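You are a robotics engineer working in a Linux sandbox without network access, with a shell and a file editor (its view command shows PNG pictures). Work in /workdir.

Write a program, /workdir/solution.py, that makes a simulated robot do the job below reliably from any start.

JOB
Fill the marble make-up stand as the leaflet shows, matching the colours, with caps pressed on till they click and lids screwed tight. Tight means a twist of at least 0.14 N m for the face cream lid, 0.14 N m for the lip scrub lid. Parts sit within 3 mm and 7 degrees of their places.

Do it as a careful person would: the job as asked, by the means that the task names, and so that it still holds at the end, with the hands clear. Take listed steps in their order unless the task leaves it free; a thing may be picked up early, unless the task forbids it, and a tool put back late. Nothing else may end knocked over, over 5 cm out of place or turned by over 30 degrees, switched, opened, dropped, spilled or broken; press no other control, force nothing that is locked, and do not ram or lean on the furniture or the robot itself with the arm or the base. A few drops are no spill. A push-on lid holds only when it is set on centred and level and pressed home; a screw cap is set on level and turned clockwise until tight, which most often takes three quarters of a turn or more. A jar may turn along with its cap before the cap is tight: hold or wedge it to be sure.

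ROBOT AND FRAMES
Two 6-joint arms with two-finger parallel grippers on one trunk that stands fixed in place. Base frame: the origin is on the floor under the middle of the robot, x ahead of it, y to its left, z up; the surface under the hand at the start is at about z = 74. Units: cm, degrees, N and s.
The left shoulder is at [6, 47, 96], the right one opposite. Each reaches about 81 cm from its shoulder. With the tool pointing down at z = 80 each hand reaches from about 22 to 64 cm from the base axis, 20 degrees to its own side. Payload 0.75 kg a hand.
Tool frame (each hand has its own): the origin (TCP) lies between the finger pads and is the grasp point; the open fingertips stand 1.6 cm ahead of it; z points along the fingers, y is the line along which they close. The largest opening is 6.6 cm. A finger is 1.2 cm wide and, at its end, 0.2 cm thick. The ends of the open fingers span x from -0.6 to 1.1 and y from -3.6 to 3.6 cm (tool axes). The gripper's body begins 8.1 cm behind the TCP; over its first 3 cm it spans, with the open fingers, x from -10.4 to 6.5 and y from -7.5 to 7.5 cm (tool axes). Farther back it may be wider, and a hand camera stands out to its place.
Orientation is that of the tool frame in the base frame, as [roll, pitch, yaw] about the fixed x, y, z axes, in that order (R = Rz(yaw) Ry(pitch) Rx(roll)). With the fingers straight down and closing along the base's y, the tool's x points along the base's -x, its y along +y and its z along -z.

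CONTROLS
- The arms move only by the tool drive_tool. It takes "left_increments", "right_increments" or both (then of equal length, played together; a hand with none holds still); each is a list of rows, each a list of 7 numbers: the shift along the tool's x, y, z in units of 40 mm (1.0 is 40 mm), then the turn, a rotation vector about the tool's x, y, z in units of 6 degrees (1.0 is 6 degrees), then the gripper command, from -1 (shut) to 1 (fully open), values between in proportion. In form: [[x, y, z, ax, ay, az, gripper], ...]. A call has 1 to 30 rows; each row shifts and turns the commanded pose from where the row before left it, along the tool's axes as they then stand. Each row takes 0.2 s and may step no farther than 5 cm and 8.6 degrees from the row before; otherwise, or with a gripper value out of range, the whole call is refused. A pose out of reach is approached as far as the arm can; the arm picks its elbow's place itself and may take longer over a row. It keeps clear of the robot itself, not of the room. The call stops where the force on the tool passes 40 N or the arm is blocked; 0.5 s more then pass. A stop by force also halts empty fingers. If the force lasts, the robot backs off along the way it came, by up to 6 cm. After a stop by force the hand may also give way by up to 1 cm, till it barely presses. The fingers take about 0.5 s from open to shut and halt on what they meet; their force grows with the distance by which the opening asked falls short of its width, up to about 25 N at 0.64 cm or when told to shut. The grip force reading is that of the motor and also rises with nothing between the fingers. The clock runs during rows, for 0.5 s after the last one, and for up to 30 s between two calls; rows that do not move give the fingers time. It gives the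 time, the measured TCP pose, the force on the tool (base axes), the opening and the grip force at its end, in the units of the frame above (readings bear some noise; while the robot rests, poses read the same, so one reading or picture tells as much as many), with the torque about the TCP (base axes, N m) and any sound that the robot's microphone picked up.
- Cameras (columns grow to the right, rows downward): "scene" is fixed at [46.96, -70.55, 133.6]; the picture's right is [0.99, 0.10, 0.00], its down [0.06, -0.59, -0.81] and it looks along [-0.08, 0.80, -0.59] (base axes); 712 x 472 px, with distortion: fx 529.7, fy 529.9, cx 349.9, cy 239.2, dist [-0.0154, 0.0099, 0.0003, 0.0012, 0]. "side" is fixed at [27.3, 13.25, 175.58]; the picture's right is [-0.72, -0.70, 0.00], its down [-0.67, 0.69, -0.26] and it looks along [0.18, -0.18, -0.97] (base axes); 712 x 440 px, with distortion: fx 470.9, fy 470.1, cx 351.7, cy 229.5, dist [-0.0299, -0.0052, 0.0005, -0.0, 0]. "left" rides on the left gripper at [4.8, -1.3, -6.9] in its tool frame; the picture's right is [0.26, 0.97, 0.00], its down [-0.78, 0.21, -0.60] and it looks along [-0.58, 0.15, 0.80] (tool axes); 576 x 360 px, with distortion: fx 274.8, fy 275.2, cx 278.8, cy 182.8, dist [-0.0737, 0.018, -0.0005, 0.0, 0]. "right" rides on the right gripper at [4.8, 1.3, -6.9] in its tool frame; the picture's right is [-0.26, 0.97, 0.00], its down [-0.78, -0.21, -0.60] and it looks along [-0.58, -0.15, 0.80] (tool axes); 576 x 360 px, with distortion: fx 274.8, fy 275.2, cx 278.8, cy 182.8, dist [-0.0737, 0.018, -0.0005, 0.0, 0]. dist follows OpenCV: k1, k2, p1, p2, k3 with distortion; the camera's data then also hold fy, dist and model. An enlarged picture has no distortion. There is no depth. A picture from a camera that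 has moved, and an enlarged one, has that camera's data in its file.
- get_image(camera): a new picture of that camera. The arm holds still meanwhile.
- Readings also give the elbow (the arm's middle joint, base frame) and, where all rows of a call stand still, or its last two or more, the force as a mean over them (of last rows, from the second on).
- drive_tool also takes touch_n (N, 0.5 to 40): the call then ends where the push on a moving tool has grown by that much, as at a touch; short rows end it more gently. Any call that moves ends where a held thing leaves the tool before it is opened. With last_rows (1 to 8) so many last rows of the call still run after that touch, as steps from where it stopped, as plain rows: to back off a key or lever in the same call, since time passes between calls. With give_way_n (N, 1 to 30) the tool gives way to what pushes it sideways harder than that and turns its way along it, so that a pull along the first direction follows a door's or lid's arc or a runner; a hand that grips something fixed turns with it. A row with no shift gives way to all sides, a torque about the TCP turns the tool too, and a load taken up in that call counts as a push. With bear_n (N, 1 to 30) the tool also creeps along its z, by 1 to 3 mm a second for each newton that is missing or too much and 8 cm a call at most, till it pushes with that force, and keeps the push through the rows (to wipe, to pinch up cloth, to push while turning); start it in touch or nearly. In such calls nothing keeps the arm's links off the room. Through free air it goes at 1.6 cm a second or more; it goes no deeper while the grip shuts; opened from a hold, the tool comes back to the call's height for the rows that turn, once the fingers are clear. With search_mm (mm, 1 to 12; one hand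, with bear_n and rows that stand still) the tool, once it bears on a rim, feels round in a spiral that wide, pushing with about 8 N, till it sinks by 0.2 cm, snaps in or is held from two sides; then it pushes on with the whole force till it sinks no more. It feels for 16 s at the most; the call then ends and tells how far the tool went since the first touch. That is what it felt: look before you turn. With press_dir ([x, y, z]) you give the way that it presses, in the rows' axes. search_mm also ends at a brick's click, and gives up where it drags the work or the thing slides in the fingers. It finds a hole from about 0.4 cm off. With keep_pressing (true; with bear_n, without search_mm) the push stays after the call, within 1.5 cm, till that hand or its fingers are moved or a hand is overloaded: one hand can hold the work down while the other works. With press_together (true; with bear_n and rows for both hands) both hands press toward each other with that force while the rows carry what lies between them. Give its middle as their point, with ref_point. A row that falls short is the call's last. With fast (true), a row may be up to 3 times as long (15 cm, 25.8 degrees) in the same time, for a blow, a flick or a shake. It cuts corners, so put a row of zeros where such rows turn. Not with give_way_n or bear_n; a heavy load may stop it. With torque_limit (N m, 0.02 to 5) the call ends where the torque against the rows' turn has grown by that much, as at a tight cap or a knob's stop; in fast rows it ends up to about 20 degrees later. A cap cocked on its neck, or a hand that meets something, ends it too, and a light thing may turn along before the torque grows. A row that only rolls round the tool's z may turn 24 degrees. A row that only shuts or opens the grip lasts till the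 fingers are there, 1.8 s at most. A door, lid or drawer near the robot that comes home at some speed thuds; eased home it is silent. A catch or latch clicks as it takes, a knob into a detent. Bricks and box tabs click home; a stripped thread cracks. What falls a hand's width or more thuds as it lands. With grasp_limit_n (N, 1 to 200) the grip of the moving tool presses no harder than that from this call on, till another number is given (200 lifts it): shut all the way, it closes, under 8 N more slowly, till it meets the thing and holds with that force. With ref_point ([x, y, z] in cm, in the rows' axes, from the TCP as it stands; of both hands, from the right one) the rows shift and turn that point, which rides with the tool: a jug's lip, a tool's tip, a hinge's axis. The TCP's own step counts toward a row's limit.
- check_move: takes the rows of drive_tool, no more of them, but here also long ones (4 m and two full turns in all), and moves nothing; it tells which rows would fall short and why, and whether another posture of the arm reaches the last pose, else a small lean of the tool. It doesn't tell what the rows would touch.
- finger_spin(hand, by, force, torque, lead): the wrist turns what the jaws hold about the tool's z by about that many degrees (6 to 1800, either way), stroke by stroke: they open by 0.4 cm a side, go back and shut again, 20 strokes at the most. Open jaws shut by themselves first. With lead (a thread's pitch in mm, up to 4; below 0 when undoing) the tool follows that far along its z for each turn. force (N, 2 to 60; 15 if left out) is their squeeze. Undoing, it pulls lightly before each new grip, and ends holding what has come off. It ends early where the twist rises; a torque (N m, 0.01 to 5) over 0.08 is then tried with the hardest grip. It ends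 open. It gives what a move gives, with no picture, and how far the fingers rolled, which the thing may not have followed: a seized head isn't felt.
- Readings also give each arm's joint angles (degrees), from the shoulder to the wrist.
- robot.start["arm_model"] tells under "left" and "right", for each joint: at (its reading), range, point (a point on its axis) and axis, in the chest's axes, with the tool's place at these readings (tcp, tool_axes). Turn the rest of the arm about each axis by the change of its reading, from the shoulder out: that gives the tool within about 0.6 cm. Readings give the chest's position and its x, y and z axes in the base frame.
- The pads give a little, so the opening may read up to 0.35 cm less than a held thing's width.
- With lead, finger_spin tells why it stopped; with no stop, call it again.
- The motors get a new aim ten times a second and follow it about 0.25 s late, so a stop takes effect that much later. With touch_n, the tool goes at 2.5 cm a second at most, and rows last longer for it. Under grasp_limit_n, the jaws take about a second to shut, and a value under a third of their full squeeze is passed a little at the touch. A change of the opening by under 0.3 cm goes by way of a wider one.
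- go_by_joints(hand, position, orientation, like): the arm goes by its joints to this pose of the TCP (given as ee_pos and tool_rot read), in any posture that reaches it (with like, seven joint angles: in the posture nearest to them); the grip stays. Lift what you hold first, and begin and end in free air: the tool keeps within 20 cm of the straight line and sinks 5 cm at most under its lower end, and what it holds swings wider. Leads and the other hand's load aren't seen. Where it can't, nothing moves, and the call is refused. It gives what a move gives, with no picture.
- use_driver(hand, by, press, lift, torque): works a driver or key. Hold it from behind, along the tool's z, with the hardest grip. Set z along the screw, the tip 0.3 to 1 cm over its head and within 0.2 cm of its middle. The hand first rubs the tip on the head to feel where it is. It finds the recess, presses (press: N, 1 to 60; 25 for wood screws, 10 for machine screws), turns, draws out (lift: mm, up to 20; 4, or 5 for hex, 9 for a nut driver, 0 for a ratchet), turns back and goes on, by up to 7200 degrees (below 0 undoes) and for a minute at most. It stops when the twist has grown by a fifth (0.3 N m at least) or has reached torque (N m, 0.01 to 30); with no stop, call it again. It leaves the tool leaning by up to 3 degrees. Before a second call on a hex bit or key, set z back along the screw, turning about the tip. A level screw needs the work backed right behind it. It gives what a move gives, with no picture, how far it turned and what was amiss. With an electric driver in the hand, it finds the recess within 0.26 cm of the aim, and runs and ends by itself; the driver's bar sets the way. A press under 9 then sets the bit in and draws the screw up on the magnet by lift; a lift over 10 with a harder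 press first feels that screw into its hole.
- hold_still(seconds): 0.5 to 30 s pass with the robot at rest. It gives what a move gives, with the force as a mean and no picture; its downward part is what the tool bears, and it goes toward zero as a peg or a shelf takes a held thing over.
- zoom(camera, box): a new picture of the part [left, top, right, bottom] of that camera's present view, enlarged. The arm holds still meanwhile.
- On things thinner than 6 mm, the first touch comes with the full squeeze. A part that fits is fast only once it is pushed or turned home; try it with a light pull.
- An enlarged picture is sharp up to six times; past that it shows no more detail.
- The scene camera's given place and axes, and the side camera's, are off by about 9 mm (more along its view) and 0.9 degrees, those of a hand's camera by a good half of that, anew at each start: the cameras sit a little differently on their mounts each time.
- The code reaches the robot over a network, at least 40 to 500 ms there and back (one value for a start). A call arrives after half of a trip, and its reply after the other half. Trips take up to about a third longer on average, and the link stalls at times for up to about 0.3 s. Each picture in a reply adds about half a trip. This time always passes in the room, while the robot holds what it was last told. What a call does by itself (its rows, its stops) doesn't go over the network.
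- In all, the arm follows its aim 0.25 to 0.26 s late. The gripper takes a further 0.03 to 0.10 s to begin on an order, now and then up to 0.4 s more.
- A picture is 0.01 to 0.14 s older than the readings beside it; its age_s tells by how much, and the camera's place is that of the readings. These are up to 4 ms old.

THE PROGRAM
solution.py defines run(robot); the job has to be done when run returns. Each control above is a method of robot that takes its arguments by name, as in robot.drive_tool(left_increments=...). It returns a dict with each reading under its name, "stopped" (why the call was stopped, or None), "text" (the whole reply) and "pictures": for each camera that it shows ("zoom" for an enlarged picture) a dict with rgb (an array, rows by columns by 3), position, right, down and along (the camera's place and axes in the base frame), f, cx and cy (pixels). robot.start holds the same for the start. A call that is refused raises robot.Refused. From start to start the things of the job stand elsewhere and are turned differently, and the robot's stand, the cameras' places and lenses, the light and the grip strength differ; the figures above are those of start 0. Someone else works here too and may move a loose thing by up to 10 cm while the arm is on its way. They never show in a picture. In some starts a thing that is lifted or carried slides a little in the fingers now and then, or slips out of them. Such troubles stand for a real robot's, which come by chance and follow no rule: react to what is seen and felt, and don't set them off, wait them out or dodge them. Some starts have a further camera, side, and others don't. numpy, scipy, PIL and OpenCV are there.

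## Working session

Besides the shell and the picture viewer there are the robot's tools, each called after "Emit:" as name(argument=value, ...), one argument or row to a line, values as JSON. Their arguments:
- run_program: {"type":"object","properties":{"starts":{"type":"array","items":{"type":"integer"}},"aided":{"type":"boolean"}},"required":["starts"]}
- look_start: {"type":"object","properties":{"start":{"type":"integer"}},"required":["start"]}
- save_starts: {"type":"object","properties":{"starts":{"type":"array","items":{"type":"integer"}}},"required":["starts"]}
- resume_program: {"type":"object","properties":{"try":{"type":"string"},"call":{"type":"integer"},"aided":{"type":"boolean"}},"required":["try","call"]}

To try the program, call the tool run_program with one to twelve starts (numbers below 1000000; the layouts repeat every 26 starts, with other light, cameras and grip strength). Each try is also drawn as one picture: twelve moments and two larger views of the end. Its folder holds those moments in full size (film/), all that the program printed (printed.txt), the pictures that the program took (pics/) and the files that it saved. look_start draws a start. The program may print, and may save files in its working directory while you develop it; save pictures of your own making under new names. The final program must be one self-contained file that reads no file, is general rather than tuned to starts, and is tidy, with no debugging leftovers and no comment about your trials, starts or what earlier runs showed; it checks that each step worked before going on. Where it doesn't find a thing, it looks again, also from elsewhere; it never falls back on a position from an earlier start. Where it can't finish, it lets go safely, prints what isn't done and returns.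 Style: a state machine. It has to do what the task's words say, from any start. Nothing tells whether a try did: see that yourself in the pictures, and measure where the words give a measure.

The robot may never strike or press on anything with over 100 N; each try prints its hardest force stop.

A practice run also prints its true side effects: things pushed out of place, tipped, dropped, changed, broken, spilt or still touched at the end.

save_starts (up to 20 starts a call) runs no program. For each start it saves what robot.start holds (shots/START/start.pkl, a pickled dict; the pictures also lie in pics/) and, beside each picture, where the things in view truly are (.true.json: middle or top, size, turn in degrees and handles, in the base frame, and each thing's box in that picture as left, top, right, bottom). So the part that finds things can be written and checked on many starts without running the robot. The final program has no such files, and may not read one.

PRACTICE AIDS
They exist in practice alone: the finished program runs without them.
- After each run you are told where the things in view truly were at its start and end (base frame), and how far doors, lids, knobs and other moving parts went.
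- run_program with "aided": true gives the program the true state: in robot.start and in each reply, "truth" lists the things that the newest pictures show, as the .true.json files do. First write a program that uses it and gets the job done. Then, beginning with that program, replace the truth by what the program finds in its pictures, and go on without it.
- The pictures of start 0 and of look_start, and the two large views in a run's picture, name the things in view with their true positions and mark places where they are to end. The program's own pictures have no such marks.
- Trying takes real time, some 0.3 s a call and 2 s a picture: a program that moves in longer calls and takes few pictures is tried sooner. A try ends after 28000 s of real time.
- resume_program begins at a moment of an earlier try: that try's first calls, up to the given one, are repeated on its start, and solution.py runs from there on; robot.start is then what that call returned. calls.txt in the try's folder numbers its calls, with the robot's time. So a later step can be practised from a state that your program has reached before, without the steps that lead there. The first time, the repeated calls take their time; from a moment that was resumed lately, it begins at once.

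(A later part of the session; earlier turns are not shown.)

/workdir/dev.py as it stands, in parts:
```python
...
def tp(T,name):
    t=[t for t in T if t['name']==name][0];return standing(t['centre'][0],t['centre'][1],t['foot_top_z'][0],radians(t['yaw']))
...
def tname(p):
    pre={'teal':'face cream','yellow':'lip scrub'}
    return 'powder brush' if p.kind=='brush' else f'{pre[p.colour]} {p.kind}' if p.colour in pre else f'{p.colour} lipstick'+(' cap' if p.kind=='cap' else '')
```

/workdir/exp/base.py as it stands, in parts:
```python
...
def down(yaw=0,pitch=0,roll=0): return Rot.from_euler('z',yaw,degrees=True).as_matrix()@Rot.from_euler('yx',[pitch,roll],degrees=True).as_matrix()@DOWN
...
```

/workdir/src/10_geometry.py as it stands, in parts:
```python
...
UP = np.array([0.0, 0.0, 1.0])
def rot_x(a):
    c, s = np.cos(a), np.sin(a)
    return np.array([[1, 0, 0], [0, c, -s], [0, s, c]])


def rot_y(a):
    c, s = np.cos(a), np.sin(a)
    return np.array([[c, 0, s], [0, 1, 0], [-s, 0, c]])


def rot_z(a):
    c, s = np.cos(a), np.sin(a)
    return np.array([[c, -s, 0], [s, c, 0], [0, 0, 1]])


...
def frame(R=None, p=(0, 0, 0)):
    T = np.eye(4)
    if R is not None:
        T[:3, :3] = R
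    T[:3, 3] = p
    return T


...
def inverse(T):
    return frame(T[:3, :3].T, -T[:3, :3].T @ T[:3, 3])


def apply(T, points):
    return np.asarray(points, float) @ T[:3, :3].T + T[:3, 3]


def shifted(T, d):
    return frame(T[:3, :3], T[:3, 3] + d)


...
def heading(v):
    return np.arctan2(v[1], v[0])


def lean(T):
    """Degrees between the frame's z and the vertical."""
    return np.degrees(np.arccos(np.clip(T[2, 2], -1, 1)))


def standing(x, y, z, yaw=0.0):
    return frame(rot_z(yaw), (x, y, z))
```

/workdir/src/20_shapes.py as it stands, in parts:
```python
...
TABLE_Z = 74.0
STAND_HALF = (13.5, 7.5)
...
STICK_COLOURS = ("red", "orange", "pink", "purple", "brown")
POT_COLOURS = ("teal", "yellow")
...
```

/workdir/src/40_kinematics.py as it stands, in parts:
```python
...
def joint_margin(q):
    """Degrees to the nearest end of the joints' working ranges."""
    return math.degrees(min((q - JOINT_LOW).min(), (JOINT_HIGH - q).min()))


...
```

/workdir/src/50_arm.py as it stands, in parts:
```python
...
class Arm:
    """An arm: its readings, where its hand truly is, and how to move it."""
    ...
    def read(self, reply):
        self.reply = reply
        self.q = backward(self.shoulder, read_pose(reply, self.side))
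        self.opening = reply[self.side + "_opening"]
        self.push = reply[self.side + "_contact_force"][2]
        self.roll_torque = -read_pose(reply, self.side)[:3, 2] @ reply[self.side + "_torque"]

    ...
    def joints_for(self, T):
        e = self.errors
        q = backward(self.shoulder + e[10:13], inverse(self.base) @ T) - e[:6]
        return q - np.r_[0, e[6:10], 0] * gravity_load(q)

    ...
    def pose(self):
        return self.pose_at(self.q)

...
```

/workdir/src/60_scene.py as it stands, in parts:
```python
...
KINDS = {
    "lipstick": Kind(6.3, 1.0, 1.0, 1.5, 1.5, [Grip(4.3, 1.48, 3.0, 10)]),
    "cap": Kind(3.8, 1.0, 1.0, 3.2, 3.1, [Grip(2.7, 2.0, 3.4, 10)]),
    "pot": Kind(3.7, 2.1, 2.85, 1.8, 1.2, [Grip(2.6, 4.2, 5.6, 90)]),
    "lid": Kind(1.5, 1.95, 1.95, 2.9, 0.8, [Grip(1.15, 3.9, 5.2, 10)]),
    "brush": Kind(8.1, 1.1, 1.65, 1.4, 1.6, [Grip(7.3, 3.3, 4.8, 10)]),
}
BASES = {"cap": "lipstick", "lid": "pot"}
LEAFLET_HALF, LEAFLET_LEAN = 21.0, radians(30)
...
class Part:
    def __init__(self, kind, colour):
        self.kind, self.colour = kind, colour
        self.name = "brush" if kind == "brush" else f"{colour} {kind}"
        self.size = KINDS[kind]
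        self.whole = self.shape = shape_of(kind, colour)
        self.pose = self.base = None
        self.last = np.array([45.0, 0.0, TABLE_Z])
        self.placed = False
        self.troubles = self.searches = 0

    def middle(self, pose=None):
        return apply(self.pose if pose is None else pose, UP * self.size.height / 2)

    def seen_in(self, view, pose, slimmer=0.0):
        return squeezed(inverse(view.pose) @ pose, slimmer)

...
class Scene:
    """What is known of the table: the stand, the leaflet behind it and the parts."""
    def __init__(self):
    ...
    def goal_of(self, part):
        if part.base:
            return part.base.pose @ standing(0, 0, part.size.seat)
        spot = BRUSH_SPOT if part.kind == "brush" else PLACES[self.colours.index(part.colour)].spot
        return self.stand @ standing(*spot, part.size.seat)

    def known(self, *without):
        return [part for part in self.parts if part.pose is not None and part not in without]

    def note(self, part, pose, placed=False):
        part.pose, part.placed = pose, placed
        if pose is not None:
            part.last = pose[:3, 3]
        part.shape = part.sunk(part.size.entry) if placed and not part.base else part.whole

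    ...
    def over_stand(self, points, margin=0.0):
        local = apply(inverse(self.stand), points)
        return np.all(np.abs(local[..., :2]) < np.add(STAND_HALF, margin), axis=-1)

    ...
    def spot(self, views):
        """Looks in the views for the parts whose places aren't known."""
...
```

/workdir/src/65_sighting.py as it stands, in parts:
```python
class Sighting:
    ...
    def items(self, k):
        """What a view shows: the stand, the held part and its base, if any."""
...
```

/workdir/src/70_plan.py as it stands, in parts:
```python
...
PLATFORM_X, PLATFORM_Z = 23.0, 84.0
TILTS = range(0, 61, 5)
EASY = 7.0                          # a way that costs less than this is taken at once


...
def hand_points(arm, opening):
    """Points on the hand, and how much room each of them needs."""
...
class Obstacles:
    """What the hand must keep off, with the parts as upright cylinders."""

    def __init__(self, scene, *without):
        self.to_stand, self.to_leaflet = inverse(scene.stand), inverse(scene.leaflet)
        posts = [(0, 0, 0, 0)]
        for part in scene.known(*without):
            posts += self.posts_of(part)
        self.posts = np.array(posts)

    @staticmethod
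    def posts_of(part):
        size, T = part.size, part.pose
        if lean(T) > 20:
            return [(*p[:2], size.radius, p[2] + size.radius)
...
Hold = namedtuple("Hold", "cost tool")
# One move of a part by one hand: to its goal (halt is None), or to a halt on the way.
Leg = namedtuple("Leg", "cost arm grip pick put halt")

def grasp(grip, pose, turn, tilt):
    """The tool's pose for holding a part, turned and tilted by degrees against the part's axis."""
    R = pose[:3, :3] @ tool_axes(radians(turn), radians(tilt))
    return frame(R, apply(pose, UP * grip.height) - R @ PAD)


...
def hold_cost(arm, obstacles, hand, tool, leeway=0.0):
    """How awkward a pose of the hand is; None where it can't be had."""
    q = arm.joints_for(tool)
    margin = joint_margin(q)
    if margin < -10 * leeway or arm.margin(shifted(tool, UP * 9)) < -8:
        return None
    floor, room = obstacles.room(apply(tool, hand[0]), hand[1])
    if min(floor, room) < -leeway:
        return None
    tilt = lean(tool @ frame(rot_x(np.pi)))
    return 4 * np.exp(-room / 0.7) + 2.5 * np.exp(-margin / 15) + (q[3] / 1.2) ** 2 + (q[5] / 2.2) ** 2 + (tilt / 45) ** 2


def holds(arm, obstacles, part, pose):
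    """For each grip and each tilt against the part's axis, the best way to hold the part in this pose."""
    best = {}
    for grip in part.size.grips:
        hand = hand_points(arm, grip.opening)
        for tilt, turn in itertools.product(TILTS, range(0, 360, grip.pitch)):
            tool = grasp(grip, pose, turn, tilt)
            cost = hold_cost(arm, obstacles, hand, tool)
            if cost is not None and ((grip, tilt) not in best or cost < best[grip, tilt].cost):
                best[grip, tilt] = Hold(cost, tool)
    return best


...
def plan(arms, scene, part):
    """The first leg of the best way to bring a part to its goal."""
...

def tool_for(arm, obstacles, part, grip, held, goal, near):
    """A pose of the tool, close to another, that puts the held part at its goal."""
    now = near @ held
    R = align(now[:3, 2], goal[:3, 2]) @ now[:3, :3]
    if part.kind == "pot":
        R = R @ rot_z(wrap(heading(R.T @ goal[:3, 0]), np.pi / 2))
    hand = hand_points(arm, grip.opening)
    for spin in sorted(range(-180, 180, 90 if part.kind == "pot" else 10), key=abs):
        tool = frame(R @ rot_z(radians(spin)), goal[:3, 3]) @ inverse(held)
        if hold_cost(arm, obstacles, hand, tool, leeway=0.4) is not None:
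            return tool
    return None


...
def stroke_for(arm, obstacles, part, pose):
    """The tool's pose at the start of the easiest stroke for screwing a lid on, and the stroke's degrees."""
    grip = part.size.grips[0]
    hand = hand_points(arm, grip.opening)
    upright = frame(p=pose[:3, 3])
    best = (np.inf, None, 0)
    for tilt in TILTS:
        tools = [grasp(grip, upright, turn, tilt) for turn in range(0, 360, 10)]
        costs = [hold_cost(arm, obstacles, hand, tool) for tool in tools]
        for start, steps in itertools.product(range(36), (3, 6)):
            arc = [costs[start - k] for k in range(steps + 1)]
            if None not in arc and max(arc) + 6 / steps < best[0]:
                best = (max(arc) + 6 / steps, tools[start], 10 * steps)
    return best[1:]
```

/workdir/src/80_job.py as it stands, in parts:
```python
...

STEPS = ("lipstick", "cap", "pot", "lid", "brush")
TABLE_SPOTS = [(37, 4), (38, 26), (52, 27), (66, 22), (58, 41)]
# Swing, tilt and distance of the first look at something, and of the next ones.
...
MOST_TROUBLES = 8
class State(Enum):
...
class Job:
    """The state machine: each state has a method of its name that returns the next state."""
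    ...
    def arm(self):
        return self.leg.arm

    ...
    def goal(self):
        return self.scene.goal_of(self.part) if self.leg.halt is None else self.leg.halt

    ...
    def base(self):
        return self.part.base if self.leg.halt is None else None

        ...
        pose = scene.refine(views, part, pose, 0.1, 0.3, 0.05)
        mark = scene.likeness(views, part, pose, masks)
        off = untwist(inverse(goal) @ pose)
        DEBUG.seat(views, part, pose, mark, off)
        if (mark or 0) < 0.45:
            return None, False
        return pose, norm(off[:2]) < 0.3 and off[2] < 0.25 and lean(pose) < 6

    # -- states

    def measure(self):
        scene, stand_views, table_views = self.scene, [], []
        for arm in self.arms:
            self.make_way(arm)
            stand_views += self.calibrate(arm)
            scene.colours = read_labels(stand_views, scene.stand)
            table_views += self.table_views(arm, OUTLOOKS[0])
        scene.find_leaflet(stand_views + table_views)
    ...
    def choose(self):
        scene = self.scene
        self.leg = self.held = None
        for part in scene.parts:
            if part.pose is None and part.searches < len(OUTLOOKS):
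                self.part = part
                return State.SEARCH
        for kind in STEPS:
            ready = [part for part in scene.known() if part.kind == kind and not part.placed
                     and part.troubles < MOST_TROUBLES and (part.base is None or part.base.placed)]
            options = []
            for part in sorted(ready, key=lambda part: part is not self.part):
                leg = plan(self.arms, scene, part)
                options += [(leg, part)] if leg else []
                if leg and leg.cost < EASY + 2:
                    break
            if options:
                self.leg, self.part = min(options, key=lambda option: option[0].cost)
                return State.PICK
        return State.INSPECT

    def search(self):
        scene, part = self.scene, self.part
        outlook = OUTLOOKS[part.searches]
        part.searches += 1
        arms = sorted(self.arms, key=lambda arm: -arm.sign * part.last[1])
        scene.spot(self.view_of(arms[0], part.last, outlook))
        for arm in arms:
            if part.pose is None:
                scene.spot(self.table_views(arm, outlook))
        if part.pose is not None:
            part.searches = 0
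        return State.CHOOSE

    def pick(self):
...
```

```bash
cd /workdir && cat dev.py && cat an22.py && ls shots shots/0 shots/0/pics
```

```text
import glob,pickle,time,json,sys
for _f in sorted(glob.glob('/workdir/src/*.py')): exec(compile(open(_f).read(),_f,'exec'))
np.set_printoptions(precision=2,suppress=True,linewidth=170)
def pics(run,tag=None,cam=None):
    return [e for e in pickle.load(open(f'/workdir/runs/{run}/log.pkl','rb'))['log'] if e['kind']=='pic' and (tag is None or e['tag']==tag) and (cam is None or e['cam']==cam)]
def sheet(ims,out='a.png',cols=2,scale=1):
    ims=[cv2.resize(np.clip(i,0,255).astype(np.uint8),None,fx=scale,fy=scale,interpolation=cv2.INTER_AREA if scale<1 else cv2.INTER_CUBIC) for i in ims]
    h=max(i.shape[0] for i in ims);w=max(i.shape[1] for i in ims)
    W=np.zeros((h*((len(ims)+cols-1)//cols),w*cols,3),np.uint8)
    for k,i in enumerate(ims): W[k//cols*h:k//cols*h+i.shape[0],k%cols*w:k%cols*w+i.shape[1]]=i
    cv2.imwrite('/workdir/pics/'+out,W[...,::-1])
def rpy(a): return Rotation.from_euler('xyz',a,degrees=True).as_matrix()
def true_pose(e,name):
    t=[t for t in e['truth'] if t['name']==name or (name=='stand' and 'stand' in t['name'])][0]
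    return standing(t['centre'][0],t['centre'][1],t['foot_top_z'][0],radians(t['yaw']))
def draw(v,shape,T,im=None,col=(0,255,0)):
    im=np.clip(v.rgb*1.3,0,255).astype(np.uint8).copy() if im is None else im
    for p in shape:
        P=apply(T,p.points)
        if P[:,2].min()<.5: continue
        uv,h=v.outline(P); cv2.polylines(im,[np.round(uv[h]*16).astype(np.int32)],True,col,1,cv2.LINE_AA,4)
    return im
def load_views(run,tag=None):
    log,TR=pickle.load(open(f'/workdir/runs/{run}/log.pkl','rb'))[:2];out=[]
    for e in log:
        if tag and not tag(e['tag']): continue
        v=View(e['pic'],e['gain']);v.pose,v.tool,v.opening,v.tag,v.side,v.truth=e['pose'],e['tool'],e['opening'],e['tag'],e['side'],e['truth']
        v.clear=1-v.cover(finger_shape(v.opening),inverse(e['mount']),grow=int(v.f/90)).astype(np.float32);out.append(v)
    return out,TR
def tp(T,name):
    t=[t for t in T if t['name']==name][0];return standing(t['centre'][0],t['centre'][1],t['foot_top_z'][0],radians(t['yaw']))
def kc(name):
    w=name.split()
    if 'brush' in name: return 'brush','black'
    if w[-1] in('pot','lid'): return w[-1],'teal' if w[0]=='face' else 'yellow'
    return w[-1],w[0]
PAL=dict(table=(60,80,140),grey=(200,200,200),black=(0,0,0),teal=(0,200,180),purple=(140,0,200),pink=(255,150,200),red=(255,0,0),orange=(255,140,0),brown=(110,60,20),yellow=(255,255,0))
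def classes(v): return sum(v.maps[k][...,None].astype(np.float32)*np.array(c) for k,c in PAL.items())*(.5+.5*v.clear[...,None])
PAL['dim']=(110,110,110)
def tname(p):
    pre={'teal':'face cream','yellow':'lip scrub'}
    return 'powder brush' if p.kind=='brush' else f'{pre[p.colour]} {p.kind}' if p.colour in pre else f'{p.colour} lipstick'+(' cap' if p.kind=='cap' else '')
from dev import *
class R: pass
LEAF={0:(70.2,10.6,-75),1:(68,15,-92.5),2:(71.7,1,-87),3:(73.4,1,-87),4:(72.8,11.5,-76),5:(70.1,8.6,-85),6:(74.6,0,-83),7:(73.5,8.8,-91),8:(73,9,-85),9:(70.2,14,-81),10:(76.4,5.7,-88),11:(75.9,12.5,-94),12:(70.4,14,-86)}
def layout(k):
    r=R();r.start=pickle.load(open(f'shots/{k}/start.pkl','rb'));arms=[Arm(r,h) for h in('left','right')]
    TR=sum((json.load(open(f))['things'] for f in glob.glob(f'shots/{k}/pics/*.true.json')),[])
    sc=Scene();sc.stand=tp(TR,'marble make-up stand');sc.leaflet=standing(*LEAF[k][:2],74,radians(LEAF[k][2]))
    for p in sc.parts:
        try: p.pose=tp(TR,tname(p))
        except IndexError: pass
    return arms,sc
def goal_of(sc,p):
    if p.kind=='brush': return sc.stand@standing(*BRUSH_SPOT,1.2),None
    u,v=PLACES[(STICK_COLOURS+POT_COLOURS).index(p.colour)].spot
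    z={'lipstick':1.2,'cap':4.4,'pot':1.8,'lid':4.8}[p.kind];base={'cap':'lipstick','lid':'pot'}.get(p.kind)
    return sc.stand@standing(u,v,z),base and sc.part(base,p.colour)
if __name__=='__main__':
  for k in range(13):
    arms,sc=layout(k);t0=time.time();out=[]
    for p in sc.parts:
        goal,base=goal_of(sc,p);txt=p.colour[:3]+p.kind[:3]+':'
        for n in range(3):
            if p.pose is None: txt+='?';break
            leg=plan(arms,sc,p,goal,base)
            if leg is None: txt+='NONE';break
            txt+=f'{leg.arm.side[0]}{leg.tilt}'+(f'({leg.cost:.0f})' if leg.goal is goal else '>');p.pose=leg.goal
            if leg.goal is goal: break
        p.pose=goal;out.append(txt)
    print(k,' '.join(out),round(time.time()-t0))
shots:
0
1
10
11
12
2
3
4
5
6
7
8
9

shots/0:
pics
start.pkl

shots/0/pics:
000_left.json
000_left.png
000_left.true.json
000_right.json
000_right.png
000_right.true.json
000_scene.json
000_scene.png
000_scene.true.json
000_side.json
000_side.png
000_side.true.json
```

```bash
cd /workdir && cat > an40.py <<'E'
from dev import *
class R: pass
LEAF={0:(70.2,10.6,-75),1:(68,15,-92.5),2:(71.7,1,-87),3:(73.4,1,-87),4:(72.8,11.5,-76),5:(70.1,8.6,-85),6:(74.6,0,-83),7:(73.5,8.8,-91),8:(73,9,-85),9:(70.2,14,-81),10:(76.4,5.7,-88),11:(75.9,12.5,-94),12:(70.4,14,-86)}
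def layout(k):
    r=R();r.start=pickle.load(open(f'shots/{k}/start.pkl','rb'));arms=[Arm(r,h) for h in('left','right')]
    TR=sum((json.load(open(f))['things'] for f in glob.glob(f'shots/{k}/pics/*.true.json')),[])
    sc=Scene();sc.colours=STICK_COLOURS+POT_COLOURS;sc.stand=tp(TR,'marble make-up stand');sc.leaflet=standing(*LEAF[k][:2],74,radians(LEAF[k][2]))
    for p in sc.parts:
        try: p.pose=tp(TR,tname(p))
        except IndexError: pass
    return arms,sc
def sim(k):
    arms,sc=layout(k);t0=time.time();out=[]
    for p in sc.parts:
        txt=p.colour[:3]+p.kind[:3]+':'
        for n in range(4):
            if p.pose is None: txt+='?';break
            leg=plan(arms,sc,p)
            if leg is None: txt+=f'NONE{p.pose[:2,3]},{np.degrees(heading(p.pose[:,0])):.0f}';break
            txt+=f'{leg.arm.side[0]}{lean(leg.pick@frame(rot_x(np.pi))):.0f}'+(f'({leg.cost:.0f})' if leg.halt is None else '>');p.pose=leg.halt
            if leg.halt is None: break
        sc.note(p,sc.goal_of(p),True);out.append(txt)
    print(k,' '.join(out),round(time.time()-t0),flush=True)
if __name__=='__main__':
  for k in map(int,sys.argv[1:]): sim(k)
E
(python3 an40.py 0 1 2 3 4 5 6 > /tmp/a.txt &  python3 an40.py 7 8 9 10 11 12 > /tmp/b.txt; wait); cat /tmp/a.txt /tmp/b.txt; python3 - <<'E'
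import json,glob
for k in range(13):
    TR={t['name']:t for f in glob.glob(f'/workdir/shots/{k}/pics/*.true.json') for t in json.load(open(f))['things']}
    print(k,[(n.replace('face cream','T').replace('lip scrub','Y').replace('powder ',''),t['centre'][:2],t['yaw']) for n,t in TR.items() if 'pot' in n or 'brush' in n or 'lid' in n or 'stand' in n], [ (n,t['centre']) for n,t in TR.items() if not any(w in n for w in ('lipstick','pot','lid','brush','stand'))])
E
```

```text
0 redlip:l10(2) oralip:l15(4) pinlip:l20(5) purlip:l5>r35(5) brolip:l0>r25(3) redcap:r20>l20(2) oracap:r5>l20(3) pincap:r0>l25(4) purcap:r35(6) brocap:r25(3) teapot:NONE[ 67.5 -19.4],-56 yelpot:l30(5) tealid:l15(1) yellid:r15(2) brobru:r30(3) 49
1 redlip:l10(2) oralip:l15(5) pinlip:l30(6) purlip:l10>r35(5) brolip:l0>r25(3) redcap:r15>l20(2) oracap:r5>l20(4) pincap:l40(7) purcap:r35(6) brocap:r25(3) teapot:r20>l15(2) yelpot:l25(4) tealid:l15(1) yellid:r20(2) brobru:r35(4) 31
2 redlip:l20(3) oralip:l25(5) pinlip:r40(5) purlip:l5>r25(3) brolip:l5>r25(2) redcap:r10>l20(3) oracap:l35(5) pincap:r35(6) purcap:r20(4) brocap:r15(2) teapot:r20>l15(2) yelpot:l25(3) tealid:l10(1) yellid:r25(3) brobru:r55(9) 24
3 redlip:l15(3) oralip:l20(5) pinlip:l35(7) purlip:l5>r45(7) brolip:l15>r35(5) redcap:r10>l20(2) oracap:l35(6) pincap:r5>l30(6) purcap:r45(9) brocap:r35(5) teapot:r20>l15(2) yelpot:l15>r30(5) tealid:l25(3) yellid:r25(3) brobru:r45(5) 25
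4 redlip:l20(3) oralip:l20(6) pinlip:l30(6) purlip:l10>r25(3) brolip:l5>r25(2) redcap:r5>l20(3) oracap:l30(5) pincap:r35(6) purcap:r20(3) brocap:r20(2) teapot:r25>l15(2) yelpot:l25(4) tealid:l15(1) yellid:r25(3) brobru:r45(6) 16
5 redlip:l20(3) oralip:l20(5) pinlip:l30(5) purlip:l35(6) brolip:l0>r25(2) redcap:r20>l20(3) oracap:r10>l25(4) pincap:r10>l25(5) purcap:r30(5) brocap:r25(2) teapot:r25>l15(1) yelpot:l25(3) tealid:l20(2) yellid:r15(3) brobru:r45(5) 17
6 redlip:l15(2) oralip:l20(4) pinlip:l25(7) purlip:l5>r35(5) brolip:l0>r30(4) redcap:r5>l20(2) oracap:r10>l20(4) pincap:r15>l25(5) purcap:r35(7) brocap:r30(3) teapot:r25>l15(2) yelpot:NONE[67.5 17. ],-104 tealid:l15(1) yellid:r20(2) brobru:r45(7) 21
7 redlip:l15(2) oralip:l20(5) pinlip:l35(7) purlip:l50(10) brolip:l5>r40(6) redcap:r10>l20(2) oracap:l25(6) pincap:r10>l25(5) purcap:l40(8) brocap:r40(6) teapot:r25>l15(2) yelpot:l20>r35(6) tealid:l10(1) yellid:r30(4) brobru:r45(5) 46
8 redlip:l20(3) oralip:l30(6) pinlip:l35(6) purlip:l0>r35(5) brolip:l10>r25(3) redcap:l30(4) oracap:r10>l25(5) pincap:r0>l30(6) purcap:r35(7) brocap:r30(5) teapot:r20>l15(2) yelpot:l25(4) tealid:l25(2) yellid:r25(3) brobru:r40(4) 33
9 redlip:l15(2) oralip:l20(4) pinlip:l25(5) purlip:l30(6) brolip:l35(6) redcap:r15>l15(3) oracap:l30(4) pincap:r5>l25(4) purcap:r25(4) brocap:r25(2) teapot:r20>l10(1) yelpot:l20(2) tealid:l15(1) yellid:r30(3) brobru:r40(4) 20
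10 redlip:l20(3) oralip:l35(7) pinlip:l40(7) purlip:l5>r45(6) brolip:l0>r30(4) redcap:r20>l25(3) oracap:l35(6) pincap:l50(9) purcap:r45(9) brocap:r30(4) teapot:r25>l20(2) yelpot:l35(5) tealid:l15(2) yellid:r25(3) brobru:r45(6) 26
11 redlip:l15(3) oralip:l30(5) pinlip:l35(7) purlip:l5>r35(5) brolip:l0>r30(3) redcap:r20>l20(3) oracap:l35(6) pincap:r10>l30(6) purcap:r35(7) brocap:r25(3) teapot:NONE[ 66.7 -19.3],-74 yelpot:l35(5) tealid:l10(1) yellid:r25(3) brobru:r35(4) 19
12 redlip:l15(2) oralip:l25(5) pinlip:l35(6) purlip:l0>r35(5) brolip:l0>r25(3) redcap:r10>l20(3) oracap:l35(6) pincap:r5>l30(6) purcap:r35(7) brocap:r25(3) teapot:r20>l15(2) yelpot:l30(5) tealid:l10(1) yellid:r20(3) brobru:r45(5) 18
0 [('marble make-up stand', [52.9, 5.9], -91.0), ('T pot', [67.5, -19.4], -56.0), ('Y pot', [60.6, 29.3], -83.0), ('brush', [59.7, -17.6], -110.0), ('T lid', [57.4, 36.7], -109.0), ('Y lid', [55.1, -27.8], -83.0)] []
1 [('marble make-up stand', [53.4, 6.4], -96.0), ('T pot', [59.5, -18.3], -85.0), ('Y pot', [61.2, 27.6], -71.0), ('brush', [65.3, -16.4], -78.0), ('T lid', [61.6, 40.0], -87.0), ('Y lid', [57.8, -30.6], -89.0)] []
2 [('marble make-up stand', [52.3, 2.9], -107.0), ('T pot', [60.7, -19.3], -85.0), ('Y pot', [61.0, 27.5], -125.0), ('brush', [67.3, -4.3], -117.0), ('T lid', [52.3, 35.0], -96.0), ('Y lid', [66.9, -26.0], -82.0)] []
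3 [('marble make-up stand', [56.6, 6.3], -88.0), ('T pot', [59.6, -16.0], -112.0), ('Y pot', [62.7, 29.6], -83.0), ('brush', [68.1, -12.8], -86.0), ('T lid', [70.8, 33.0], -67.0), ('Y lid', [61.5, -29.8], -80.0)] []
4 [('marble make-up stand', [52.2, 2.9], -106.0), ('T pot', [62.5, -18.8], -69.0), ('Y pot', [60.7, 27.4], -83.0), ('brush', [71.7, -13.9], -89.0), ('T lid', [57.6, 36.4], -53.0), ('Y lid', [66.2, -26.4], -87.0)] []
5 [('marble make-up stand', [54.1, 6.5], -113.0), ('T pot', [61.9, -17.0], -112.0), ('Y pot', [64.3, 28.4], -118.0), ('brush', [70.3, -16.7], -80.0), ('T lid', [61.7, 35.2], -81.0), ('Y lid', [55.7, -30.2], -72.0)] []
6 [('marble make-up stand', [54.3, 4.8], -89.0), ('T pot', [62.2, -16.1], -101.0), ('Y pot', [67.5, 17.0], -104.0), ('brush', [66.2, -5.9], -85.0), ('T lid', [58.5, 33.3], -102.0), ('Y lid', [61.5, -30.1], -119.0)] []
7 [('marble make-up stand', [57.2, 7.9], -84.0), ('T pot', [59.5, -14.2], -44.0), ('Y pot', [63.6, 27.6], -125.0), ('brush', [68.1, -16.2], -92.0), ('T lid', [53.6, 37.8], -123.0), ('Y lid', [57.7, -30.0], -88.0)] []
8 [('marble make-up stand', [56.1, 5.9], -101.0), ('T pot', [59.4, -19.0], -73.0), ('Y pot', [61.1, 29.1], -118.0), ('brush', [67.6, -17.3], -55.0), ('T lid', [67.5, 34.1], -91.0), ('Y lid', [62.9, -28.6], -78.0)] []
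9 [('marble make-up stand', [51.7, 6.6], -111.0), ('T pot', [59.7, -14.4], -85.0), ('Y pot', [60.9, 28.7], -99.0), ('brush', [67.3, -17.4], -96.0), ('T lid', [60.1, 37.9], -103.0), ('Y lid', [65.0, -25.4], -84.0)] []
10 [('marble make-up stand', [57.9, 6.1], -99.0), ('T pot', [61.9, -16.0], -107.0), ('Y pot', [67.1, 30.0], -86.0), ('brush', [70.2, -12.3], -70.0), ('T lid', [56.4, 28.7], -127.0), ('Y lid', [60.7, -28.1], -108.0)] []
11 [('marble make-up stand', [55.9, 5.1], -97.0), ('T pot', [66.7, -19.3], -74.0), ('Y pot', [65.1, 27.2], -122.0), ('brush', [60.7, -15.0], -79.0), ('T lid', [54.2, 30.2], -63.0), ('Y lid', [63.8, -29.8], -63.0)] []
12 [('marble make-up stand', [55.6, 5.2], -97.0), ('T pot', [60.6, -19.4], -86.0), ('Y pot', [63.2, 27.3], -118.0), ('brush', [71.6, -14.5], -90.0), ('T lid', [53.2, 30.9], -52.0), ('Y lid', [57.4, -26.8], -96.0)] []
```

```bash
cd /workdir && mkdir -p old && cp -r src old/src_v1 && python3 - <<'E'
import re
p='/workdir/src/70_plan.py';s=open(p).read()
s=s.replace('''TILTS = range(0, 61, 5)
EASY = 7.0                          # a way that costs less than this is taken at once
''','''MOST_TILT = 61                      # degrees between the fingers and the vertical
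EASY = 7.0                          # a way that costs less than this is taken at once
RELAY = (37.0, 0.0)                 # both hands reach this spot well
''')
s=s.replace('''    def __init__(self, scene, *without):
        self.to_stand, self.to_leaflet = inverse(scene.stand), inverse(scene.leaflet)
        posts = [(0, 0, 0, 0)]
        for part in scene.known(*without):
            posts += self.posts_of(part)
        self.posts = np.array(posts)

    @staticmethod
    def posts_of(part):
        size, T = part.size, part.pose
''','''    def __init__(self, scene, *without, foreseen=()):
        self.to_stand, self.to_leaflet = inverse(scene.stand), inverse(scene.leaflet)
        things = [(part, part.pose) for part in scene.known(*without)]
        things += [(part, scene.goal_of(part)) for part in foreseen]
        self.posts = np.array([(0, 0, 0, 0)] + [post for thing in things for post in self.posts_of(*thing)])

    @staticmethod
    def posts_of(part, T):
        size = part.size
''')
s=s.replace('''Leg = namedtuple("Leg", "cost arm grip pick put halt")''','''Leg = namedtuple("Leg", "cost part arm grip pick put halt")''')
a=s.index('def holds(');b=s.index('def tool_for(')
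s=s[:a]+'''def holds(arms, obstacles, grips, pose):
    """For each arm, grip and tilt against the part's axis, the best way to hold a part in this pose."""
    best = {}
    for arm, grip in itertools.product(arms, grips):
        hand = hand_points(arm, grip.opening)
        for tilt, turn in itertools.product(range(-175, 181, 5), range(0, 360, 180 if lying(pose) else grip.pitch)):
            if not lying(pose) and abs(abs(tilt) - lean(pose)) > MOST_TILT:
                continue
            tool, key = grasp(grip, pose, turn, tilt), (arm, grip, tilt)
            cost = hold_cost(arm, obstacles, hand, tool)
            if cost is not None and (key not in best or cost < best[key].cost):
                best[key] = Hold(cost, tool)
    return best


def best_leg(part, picks, puts, halt=None, further=0.0):
    """The cheapest leg between two poses of a part; further is the cost of the rest of its way."""
    legs = [Leg(pick.cost + puts[key].cost + further, part, *key[:2], pick.tool, puts[key].tool, halt)
            for key, pick in picks.items() if key in puts]
    return cheapest(legs)


def cheapest(legs):
    return min(filter(None, legs), key=lambda leg: leg.cost, default=None)


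def free_spots(scene, part, parking):
    """Spots with room around them: within both hands' reach, or for parking, well away from there."""
    obstacles = Obstacles(scene, part)
    points = np.array([(x, y, TABLE_Z) for x in np.arange(33, 56, 1.5) for y in np.arange(-36, 37, 1.5)])
    room = (norm(points[:, None, :2] - obstacles.posts[:, :2], axis=2) - obstacles.posts[:, 2]).min(axis=1)
    off_stand = (np.abs(apply(obstacles.to_stand, points)[:, :2]) - STAND_HALF).max(axis=1)
    room, away = np.minimum(room, off_stand + 1), norm(points[:, :2] - RELAY, axis=1)
    if parking:
        merit = np.minimum(room, 8) + 0.3 * np.minimum(np.minimum(away, off_stand + 4), 16)
        merit -= 0.03 * norm(points - part.last, axis=1)
    else:
        merit = np.minimum(room, 8) - 0.2 * away
    spots = []
    for k in np.argsort(-merit):
        if len(spots) < 3 and room[k] > 4 and all(norm(points[k] - spot) > 4 for spot in spots):
            spots.append(points[k])
    return spots


def halts(scene, part, fallen=False, parking=False):
    """Poses for setting a part down. A fallen one may be laid down again, in a better way for standing it up."""
    spots = free_spots(scene, part, parking)
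    poses = [standing(*spot, yaw) for spot in spots for yaw in radians([0, 30, 60] if part.kind == "pot" else [0])]
    if fallen:
        poses += [part.laid(spot, yaw) for spot in spots[:2] for yaw in radians(range(0, 360, 30))]
    return poses


def plan(arms, scene, part, parking=False):
    """The first leg of the best way to bring a part to its goal; for parking, that leg ends out of the way."""
    obstacles, grips = Obstacles(scene, part), part.size.grips
    picks = holds(arms, obstacles, grips, part.pose)
    if not picks:
        return None
    puts = holds(arms, Obstacles(scene, part, part.base), grips[:1], scene.goal_of(part))
    direct = None if parking else best_leg(part, picks, puts)
    if direct and direct.cost < EASY:
        return direct
    fallen = lean(part.pose) > 20
    stops = [(halt, holds(arms, obstacles, grips, halt)) for halt in halts(scene, part, fallen, parking)]
    onward = [best_leg(part, ways, puts) for _, ways in stops]

    def by_halt(start):
        return cheapest(best_leg(part, start, ways, halt, leg.cost + 1)
                        for (halt, ways), leg in zip(stops, onward) if leg)
    for _ in range(3 if fallen else 0):
        onward = [cheapest([leg, by_halt(ways)]) for (_, ways), leg in zip(stops, onward)]
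    if parking and not any(onward):
        return cheapest(best_leg(part, picks, ways, halt) for halt, ways in stops)
    return cheapest([direct, by_halt(picks)])


def ease(arms, obstacles, part):
    """The cost of the easiest way to take hold of a part."""
    return min((hold.cost for hold in holds(arms, obstacles, part.size.grips, part.pose).values()), default=np.inf)


def gets_hemmed_in(arms, scene, part):
    """Whether the parts that go into the stand before this one will stand in the way of picking it up."""
    earlier = [other for other in scene.parts if STEPS.index(other.kind) < STEPS.index(part.kind)]
    if all(other.placed for other in earlier) or not scene.over_stand(part.middle(), 14):
        return False
    later = ease(arms, Obstacles(scene, *scene.parts, foreseen=earlier), part)
    return later > EASY and ease(arms, Obstacles(scene, part), part) < min(EASY, later - 2)


def clearing(arms, scene, part):
    """A leg that parks a loose neighbour which is in the way of a part or of its goal."""
    ends = (part.middle(), scene.goal_of(part)[:3, 3])

    def gap(other):
        return min(norm((other.middle() - end)[:2]) for end in ends)
    near = sorted((other for other in scene.known(part) if not other.placed and gap(other) < 15), key=gap)
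    for count in (1, 2):
        for others in itertools.combinations(near[:4], count):
            poses = [other.pose for other in others]
            for other in others:
                other.pose = None
            helps = plan(arms, scene, part)
            for other, pose in zip(others, poses):
                other.pose = pose
            leg = helps and cheapest(plan(arms, scene, other, parking=True) for other in others)
            if leg:
                return leg
    return None


'''+s[b:]
s=s.replace('''    q = arm.joints_for(tool)
    margin = joint_margin(q)
    if margin < -10 * leeway or arm.margin(shifted(tool, UP * 9)) < -8:
        return None
''','''    tilt = 180 - lean(tool)
    if tilt > MOST_TILT + 20 * leeway:
        return None
    q = arm.joints_for(tool)
    margin = joint_margin(q)
    if margin < -10 * leeway or arm.margin(shifted(tool, UP * 9)) < -8:
        return None
''')
s=s.replace('''    tilt = lean(tool @ frame(rot_x(np.pi)))
    return 4 * np.exp''','''    return 4 * np.exp''')
s=s.replace("    for tilt in TILTS:\n        tools = [grasp","    for tilt in range(0, MOST_TILT, 5):\n        tools = [grasp")
open(p,'w').write(s)

p='/workdir/src/10_geometry.py';s=open(p).read()
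s=s.replace('''def standing(x''','''def lying(T):
    return 45 < lean(T) < 135


def standing(x''')
open(p,'w').write(s)

p='/workdir/src/60_scene.py';s=open(p).read()
s=s.replace('''BASES = {''','''STEPS = tuple(KINDS)
BASES = {''')
s=s.replace('''            return part.base.pose @ standing(0, 0, part.size.seat)
''','''            under = part.base.pose if part.base.placed else self.goal_of(part.base)
            return under @ standing(0, 0, part.size.seat)
''')
s=s.replace('''    def seen_in(self''','''    def laid(self, spot, yaw):
        """The pose in which it lies with its middle over a spot."""
        R = rot_z(yaw) @ rot_y(np.pi / 2)
        return frame(R, spot + UP * self.size.foot - R[:, 2] * self.size.height / 2)

    def seen_in(self''')
s=s.replace("        self.troubles = self.searches = 0","        self.troubles = self.searches = self.parkings = 0")
open(p,'w').write(s)

p='/workdir/src/80_job.py';s=open(p).read()
s=s.replace('STEPS = ("lipstick", "cap", "pot", "lid", "brush")\n','')
a=s.index('        for kind in STEPS:\n');b=s.index('    def search(')
s=s[:a]+'''        self.leg = self.next_leg()
        if self.leg is None:
            return State.INSPECT
        self.part = self.leg.part
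        return State.PICK

'''+s[b:]
s=s.replace('''    # -- states
''','''    def next_leg(self):
        """The next move: for the earliest step that isn't done, unless something must be moved out of the way first."""
        arms, scene = self.arms, self.scene
        todo = [part for part in scene.known() if not part.placed and part.troubles < MOST_TROUBLES]
        for part in todo:
            leg = not part.parkings and gets_hemmed_in(arms, scene, part) and plan(arms, scene, part, parking=True)
            if leg:
                part.parkings += 1
                return leg
        for kind in STEPS:
            ready = [part for part in todo if part.kind == kind and (part.base is None or part.base.placed)]
            legs = []
            for part in sorted(ready, key=lambda part: part is not self.part):
                legs.append(plan(arms, scene, part))
                if legs[-1] and legs[-1].cost < EASY + 2:
                    break
            if any(legs):
                return cheapest(legs)
            for part in ready:
                leg = clearing(arms, scene, part)
                if leg and leg.part.parkings < 3:
                    leg.part.parkings += 1
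                    return leg
        return None

    # -- states
''')
open(p,'w').write(s)

p='/workdir/an40.py';s=open(p).read()
a=s.index('def sim(');b=s.index("if __name__")
s=s[:a]+'''def sim(k,prep=None):
    arms,sc=layout(k);t0=time.time();out=[]
    if prep: prep(sc)
    job=Job.__new__(Job);job.arms,job.scene,job.part=arms,sc,None
    for n in range(60):
        leg=job.next_leg()
        if leg is None: break
        p=job.part=leg.part;tl=np.degrees(np.arctan2(-(leg.pick[2,0]),-leg.pick[2,2]))
        out.append(p.colour[:3]+p.kind[:3]+f':{leg.arm.side[0]}{tl:.0f}'+(f'({leg.cost:.0f})' if leg.halt is None else f'>{leg.halt[0,3]:.0f},{leg.halt[1,3]:.0f}'+'L'*int(lying(leg.halt))))
        sc.note(p,sc.goal_of(p) if leg.halt is None else leg.halt,leg.halt is None)
    print(k,' '.join(out),'UNDONE',[p.name for p in sc.parts if not p.placed],round(time.time()-t0),flush=True)
'''+s[b:]
open(p,'w').write(s)
E
(python3 an40.py 0 1 2 3 4 5 > /tmp/a.txt 2>&1 &  python3 an40.py 6 7 8 10 11 12 > /tmp/b.txt 2>&1; wait); cat /tmp/a.txt /tmp/b.txt
```

```text
Still running in the background as job /tmp/bash_jobs.1000/a91eb9814ac1 (pid 3407).
```

```bash
cat /tmp/a.txt /tmp/b.txt; top -bn1 | head -12
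```

```text
0 redlip:l10(2) oralip:l15(4) pinlip:l20(5) purlip:l5>34,3 purlip:r35(5) brolip:l-0>34,3 brolip:r25(3) redcap:r20>38,0 redcap:l20(2) oracap:r5>34,-3 oracap:l20(3) pincap:r-0>34,-3 pincap:l25(4) purcap:r35(6) brocap:r25(3) yelpot:l30(5) brobru:r15>45,-20 teapot:r30>34,3 teapot:l10(2) tealid:l15(1) yellid:r15(2) brobru:r30(4) UNDONE [] 167
1 redlip:l10(2) oralip:l-30(4) pinlip:l30(6) purlip:l10>34,3 purlip:r35(5) brolip:l-0>34,3 brolip:r25(3) redcap:r15>38,0 redcap:l20(2) oracap:r5>34,-3 oracap:l20(4) pincap:l40(7) purcap:r35(6) brocap:r25(3) teapot:r20>38,0 teapot:l15(2) yelpot:l25(4) tealid:l15(1) yellid:r20(2) brobru:r35(4) UNDONE [] 86
2 redlip:l20(3) oralip:l-35(5) pinlip:r40(5) purlip:l5>38,4 purlip:r25(3) brolip:l5>38,4 brolip:r25(2) redcap:r10>36,0 redcap:l20(3) oracap:l35(5) pincap:r35(6) purcap:r20(4) brocap:r15(2) teapot:r20>38,4 teapot:l15(2) yelpot:l25(3) tealid:l10(1) yellid:r25(3) brobru:r55(9) UNDONE [] 90
3 redlip:l15(3) oralip:l-25(5) pinlip:l35(7) purlip:l5>34,3 purlip:r45(7) brolip:l15>34,3 brolip:r35(5) redcap:r10>38,0 redcap:l20(2) oracap:l35(6) pincap:r5>34,-3 pincap:l30(6) brocap:r35(5) purcap:r50(10) teapot:r20>38,0 teapot:l15(2) yelpot:l15>34,3 yelpot:r30(5) tealid:l25(3) yellid:r25(3) brobru:r45(5) UNDONE [] 100
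4 redlip:l20(3) oralip:l20(6) pinlip:l30(6) purlip:l10>38,4 purlip:r25(3) brolip:l5>38,4 brolip:r25(2) redcap:r5>36,0 redcap:l20(3) oracap:l30(5) pincap:r35(6) purcap:r20(3) brocap:r20(2) teapot:r25>38,4 teapot:l15(2) yelpot:l25(4) tealid:l15(1) yellid:r25(3) brobru:r45(6) UNDONE [] 76
6 yelpot:l35>33,-16 redlip:l15(2) oralip:l20(4) pinlip:l-30(7) purlip:l5>34,3 purlip:r35(5) brolip:l-0>34,3 brolip:r30(4) redcap:r5>38,0 redcap:l20(2) oracap:r10>38,0 oracap:l20(4) pincap:r15>38,0 pincap:l25(5) purcap:r35(7) brocap:r30(3) teapot:r25>38,0 teapot:l15(2) yelpot:r-25(4) tealid:l15(1) yellid:r20(2) brobru:r45(7) UNDONE [] 172
7 redlip:l15(2) oralip:l-25(5) pinlip:l35(7) brolip:l5>40,3 brolip:r40(6) purlip:l-50(10) redcap:r10>38,0 redcap:l20(2) oracap:l25(6) pincap:r10>38,0 pincap:l25(5) purcap:l40(8) brocap:r40(6) teapot:r25>38,0 teapot:l15(2) yelpot:l20>38,0 yelpot:r35(6) tealid:l10(1) yellid:r30(4) brobru:r45(5) UNDONE [] 78
8 redlip:l20(3) oralip:l30(6) pinlip:l35(6) purlip:l-0>34,3 purlip:r35(5) brolip:l10>34,3 brolip:r25(3) redcap:l30(4) oracap:r10>34,-3 oracap:l25(5) pincap:r-0>34,-3 pincap:l30(6) purcap:r35(7) brocap:r30(5) teapot:r20>38,0 teapot:l15(2) yelpot:l25(4) tealid:l25(2) yellid:r25(3) brobru:r40(4) UNDONE [] 90
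10 redlip:l20(3) oralip:l-30(6) pinlip:l40(7) purlip:l5>40,6 purlip:r45(6) brolip:l-0>40,6 brolip:r30(4) redcap:r20>36,4 redcap:l25(3) oracap:l35(6) pincap:l50(9) purcap:r45(9) brocap:r30(4) teapot:r25>38,0 teapot:l20(2) yelpot:l35(5) tealid:l15(2) yellid:r25(3) brobru:r45(6) UNDONE [] 110
top - 23:34:36 up  4:51,  0 users,  load average: 2.05, 1.80, 1.09
Tasks: 76 total, 3 running, 73 sleep, 0 d-sleep, 0 stopped, 0 zombie
%Cpu(s):100.0 us,  0.0 sy,  0.0 ni,  0.0 id,  0.0 wa,  0.0 hi,  0.0 si,  0.0 st 
MiB Mem :   3987.3 total,   3514.1 free,    449.5 used,    243.3 buff/cache     
MiB Swap:      0.0 total,      0.0 free,      0.0 used.   3537.8 avail Mem 

  PID USER      PR  NI    VIRT    RES    SHR S  %CPU  %MEM     TIME+ COMMAND
 3414 agent     20   0  499000  99884  50916 R 100.3   2.4   9:36.68 python3.13
 3415 agent     20   0  499060  99808  50792 R 100.3   2.4   9:37.05 python3.13
 3437 agent     20   0    8484   5592   3332 R   4.8   0.1   0:00.01 top
    1 root      10 -10   68156  13568   9980 S   0.0   0.3   1:04.55 process_a+
    2 root      20   0       0      0      0 S   0.0   0.0   0:00.00 kthreadd
```

```bash
cd /workdir && kill -- -$(cat /tmp/bash_jobs.1000/a91eb9814ac1/pid); python3 - <<'E'
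p='/workdir/src/70_plan.py';s=open(p).read()
s=s.replace('''    return 4 * np.exp(-room / 0.7) + 2.5 * np.exp(-margin / 15) + (q[3] / 1.2) ** 2 + (q[5] / 2.2) ** 2 + (tilt / 45) ** 2
''','''    camera_on_top = tool[2, 0] > 0.1
    return (4 * np.exp(-room / 0.7) + 2.5 * np.exp(-margin / 15) + (q[3] / 1.2) ** 2 + (q[5] / 2.2) ** 2
            + (tilt / 45) ** 2 + 2 * camera_on_top)
''')
open(p,'w').write(s)
E
cat > /tmp/prof.py <<'E'
import sys;sys.path.insert(0,'/workdir')
from an40 import *
import cProfile,pstats
arms,sc=layout(1)
pr=cProfile.Profile();pr.enable();plan(arms,sc,sc.parts[3]);pr.disable()
pstats.Stats(pr).sort_stats('cumtime').print_stats(14)
E
OMP_NUM_THREADS=1 python3 /tmp/prof.py | cut -c1-150 | tail -22
```

```text
         654558 function calls in 2.419 seconds

   Ordered by: cumulative time
   List reduced from 97 to 14 due to restriction <14>

   ncalls  tottime  percall  cumtime  percall filename:lineno(function)
        1    0.000    0.000    2.420    2.420 /workdir/src/70_plan.py:157(plan)
        2    0.044    0.022    2.418    1.209 /workdir/src/70_plan.py:103(holds)
     3600    0.043    0.000    1.668    0.000 /workdir/src/70_plan.py:86(hold_cost)
     4388    0.074    0.000    0.976    0.000 /workdir/src/50_arm.py:50(joints_for)
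    24368    0.159    0.000    0.457    0.000 /workdir/src/10_geometry.py:85(lean)
      786    0.221    0.000    0.453    0.001 /workdir/src/70_plan.py:53(room)
     4388    0.146    0.000    0.414    0.000 /workdir/src/40_kinematics.py:20(backward)
     3600    0.073    0.000    0.302    0.000 /workdir/src/70_plan.py:71(grasp)
    28756    0.073    0.000    0.241    0.000 {method 'clip' of 'numpy.generic' objects}
     4388    0.083    0.000    0.215    0.000 /workdir/src/40_kinematics.py:32(gravity_load)
    10372    0.011    0.000    0.213    0.000 /workdir/src/10_geometry.py:90(lying)
```

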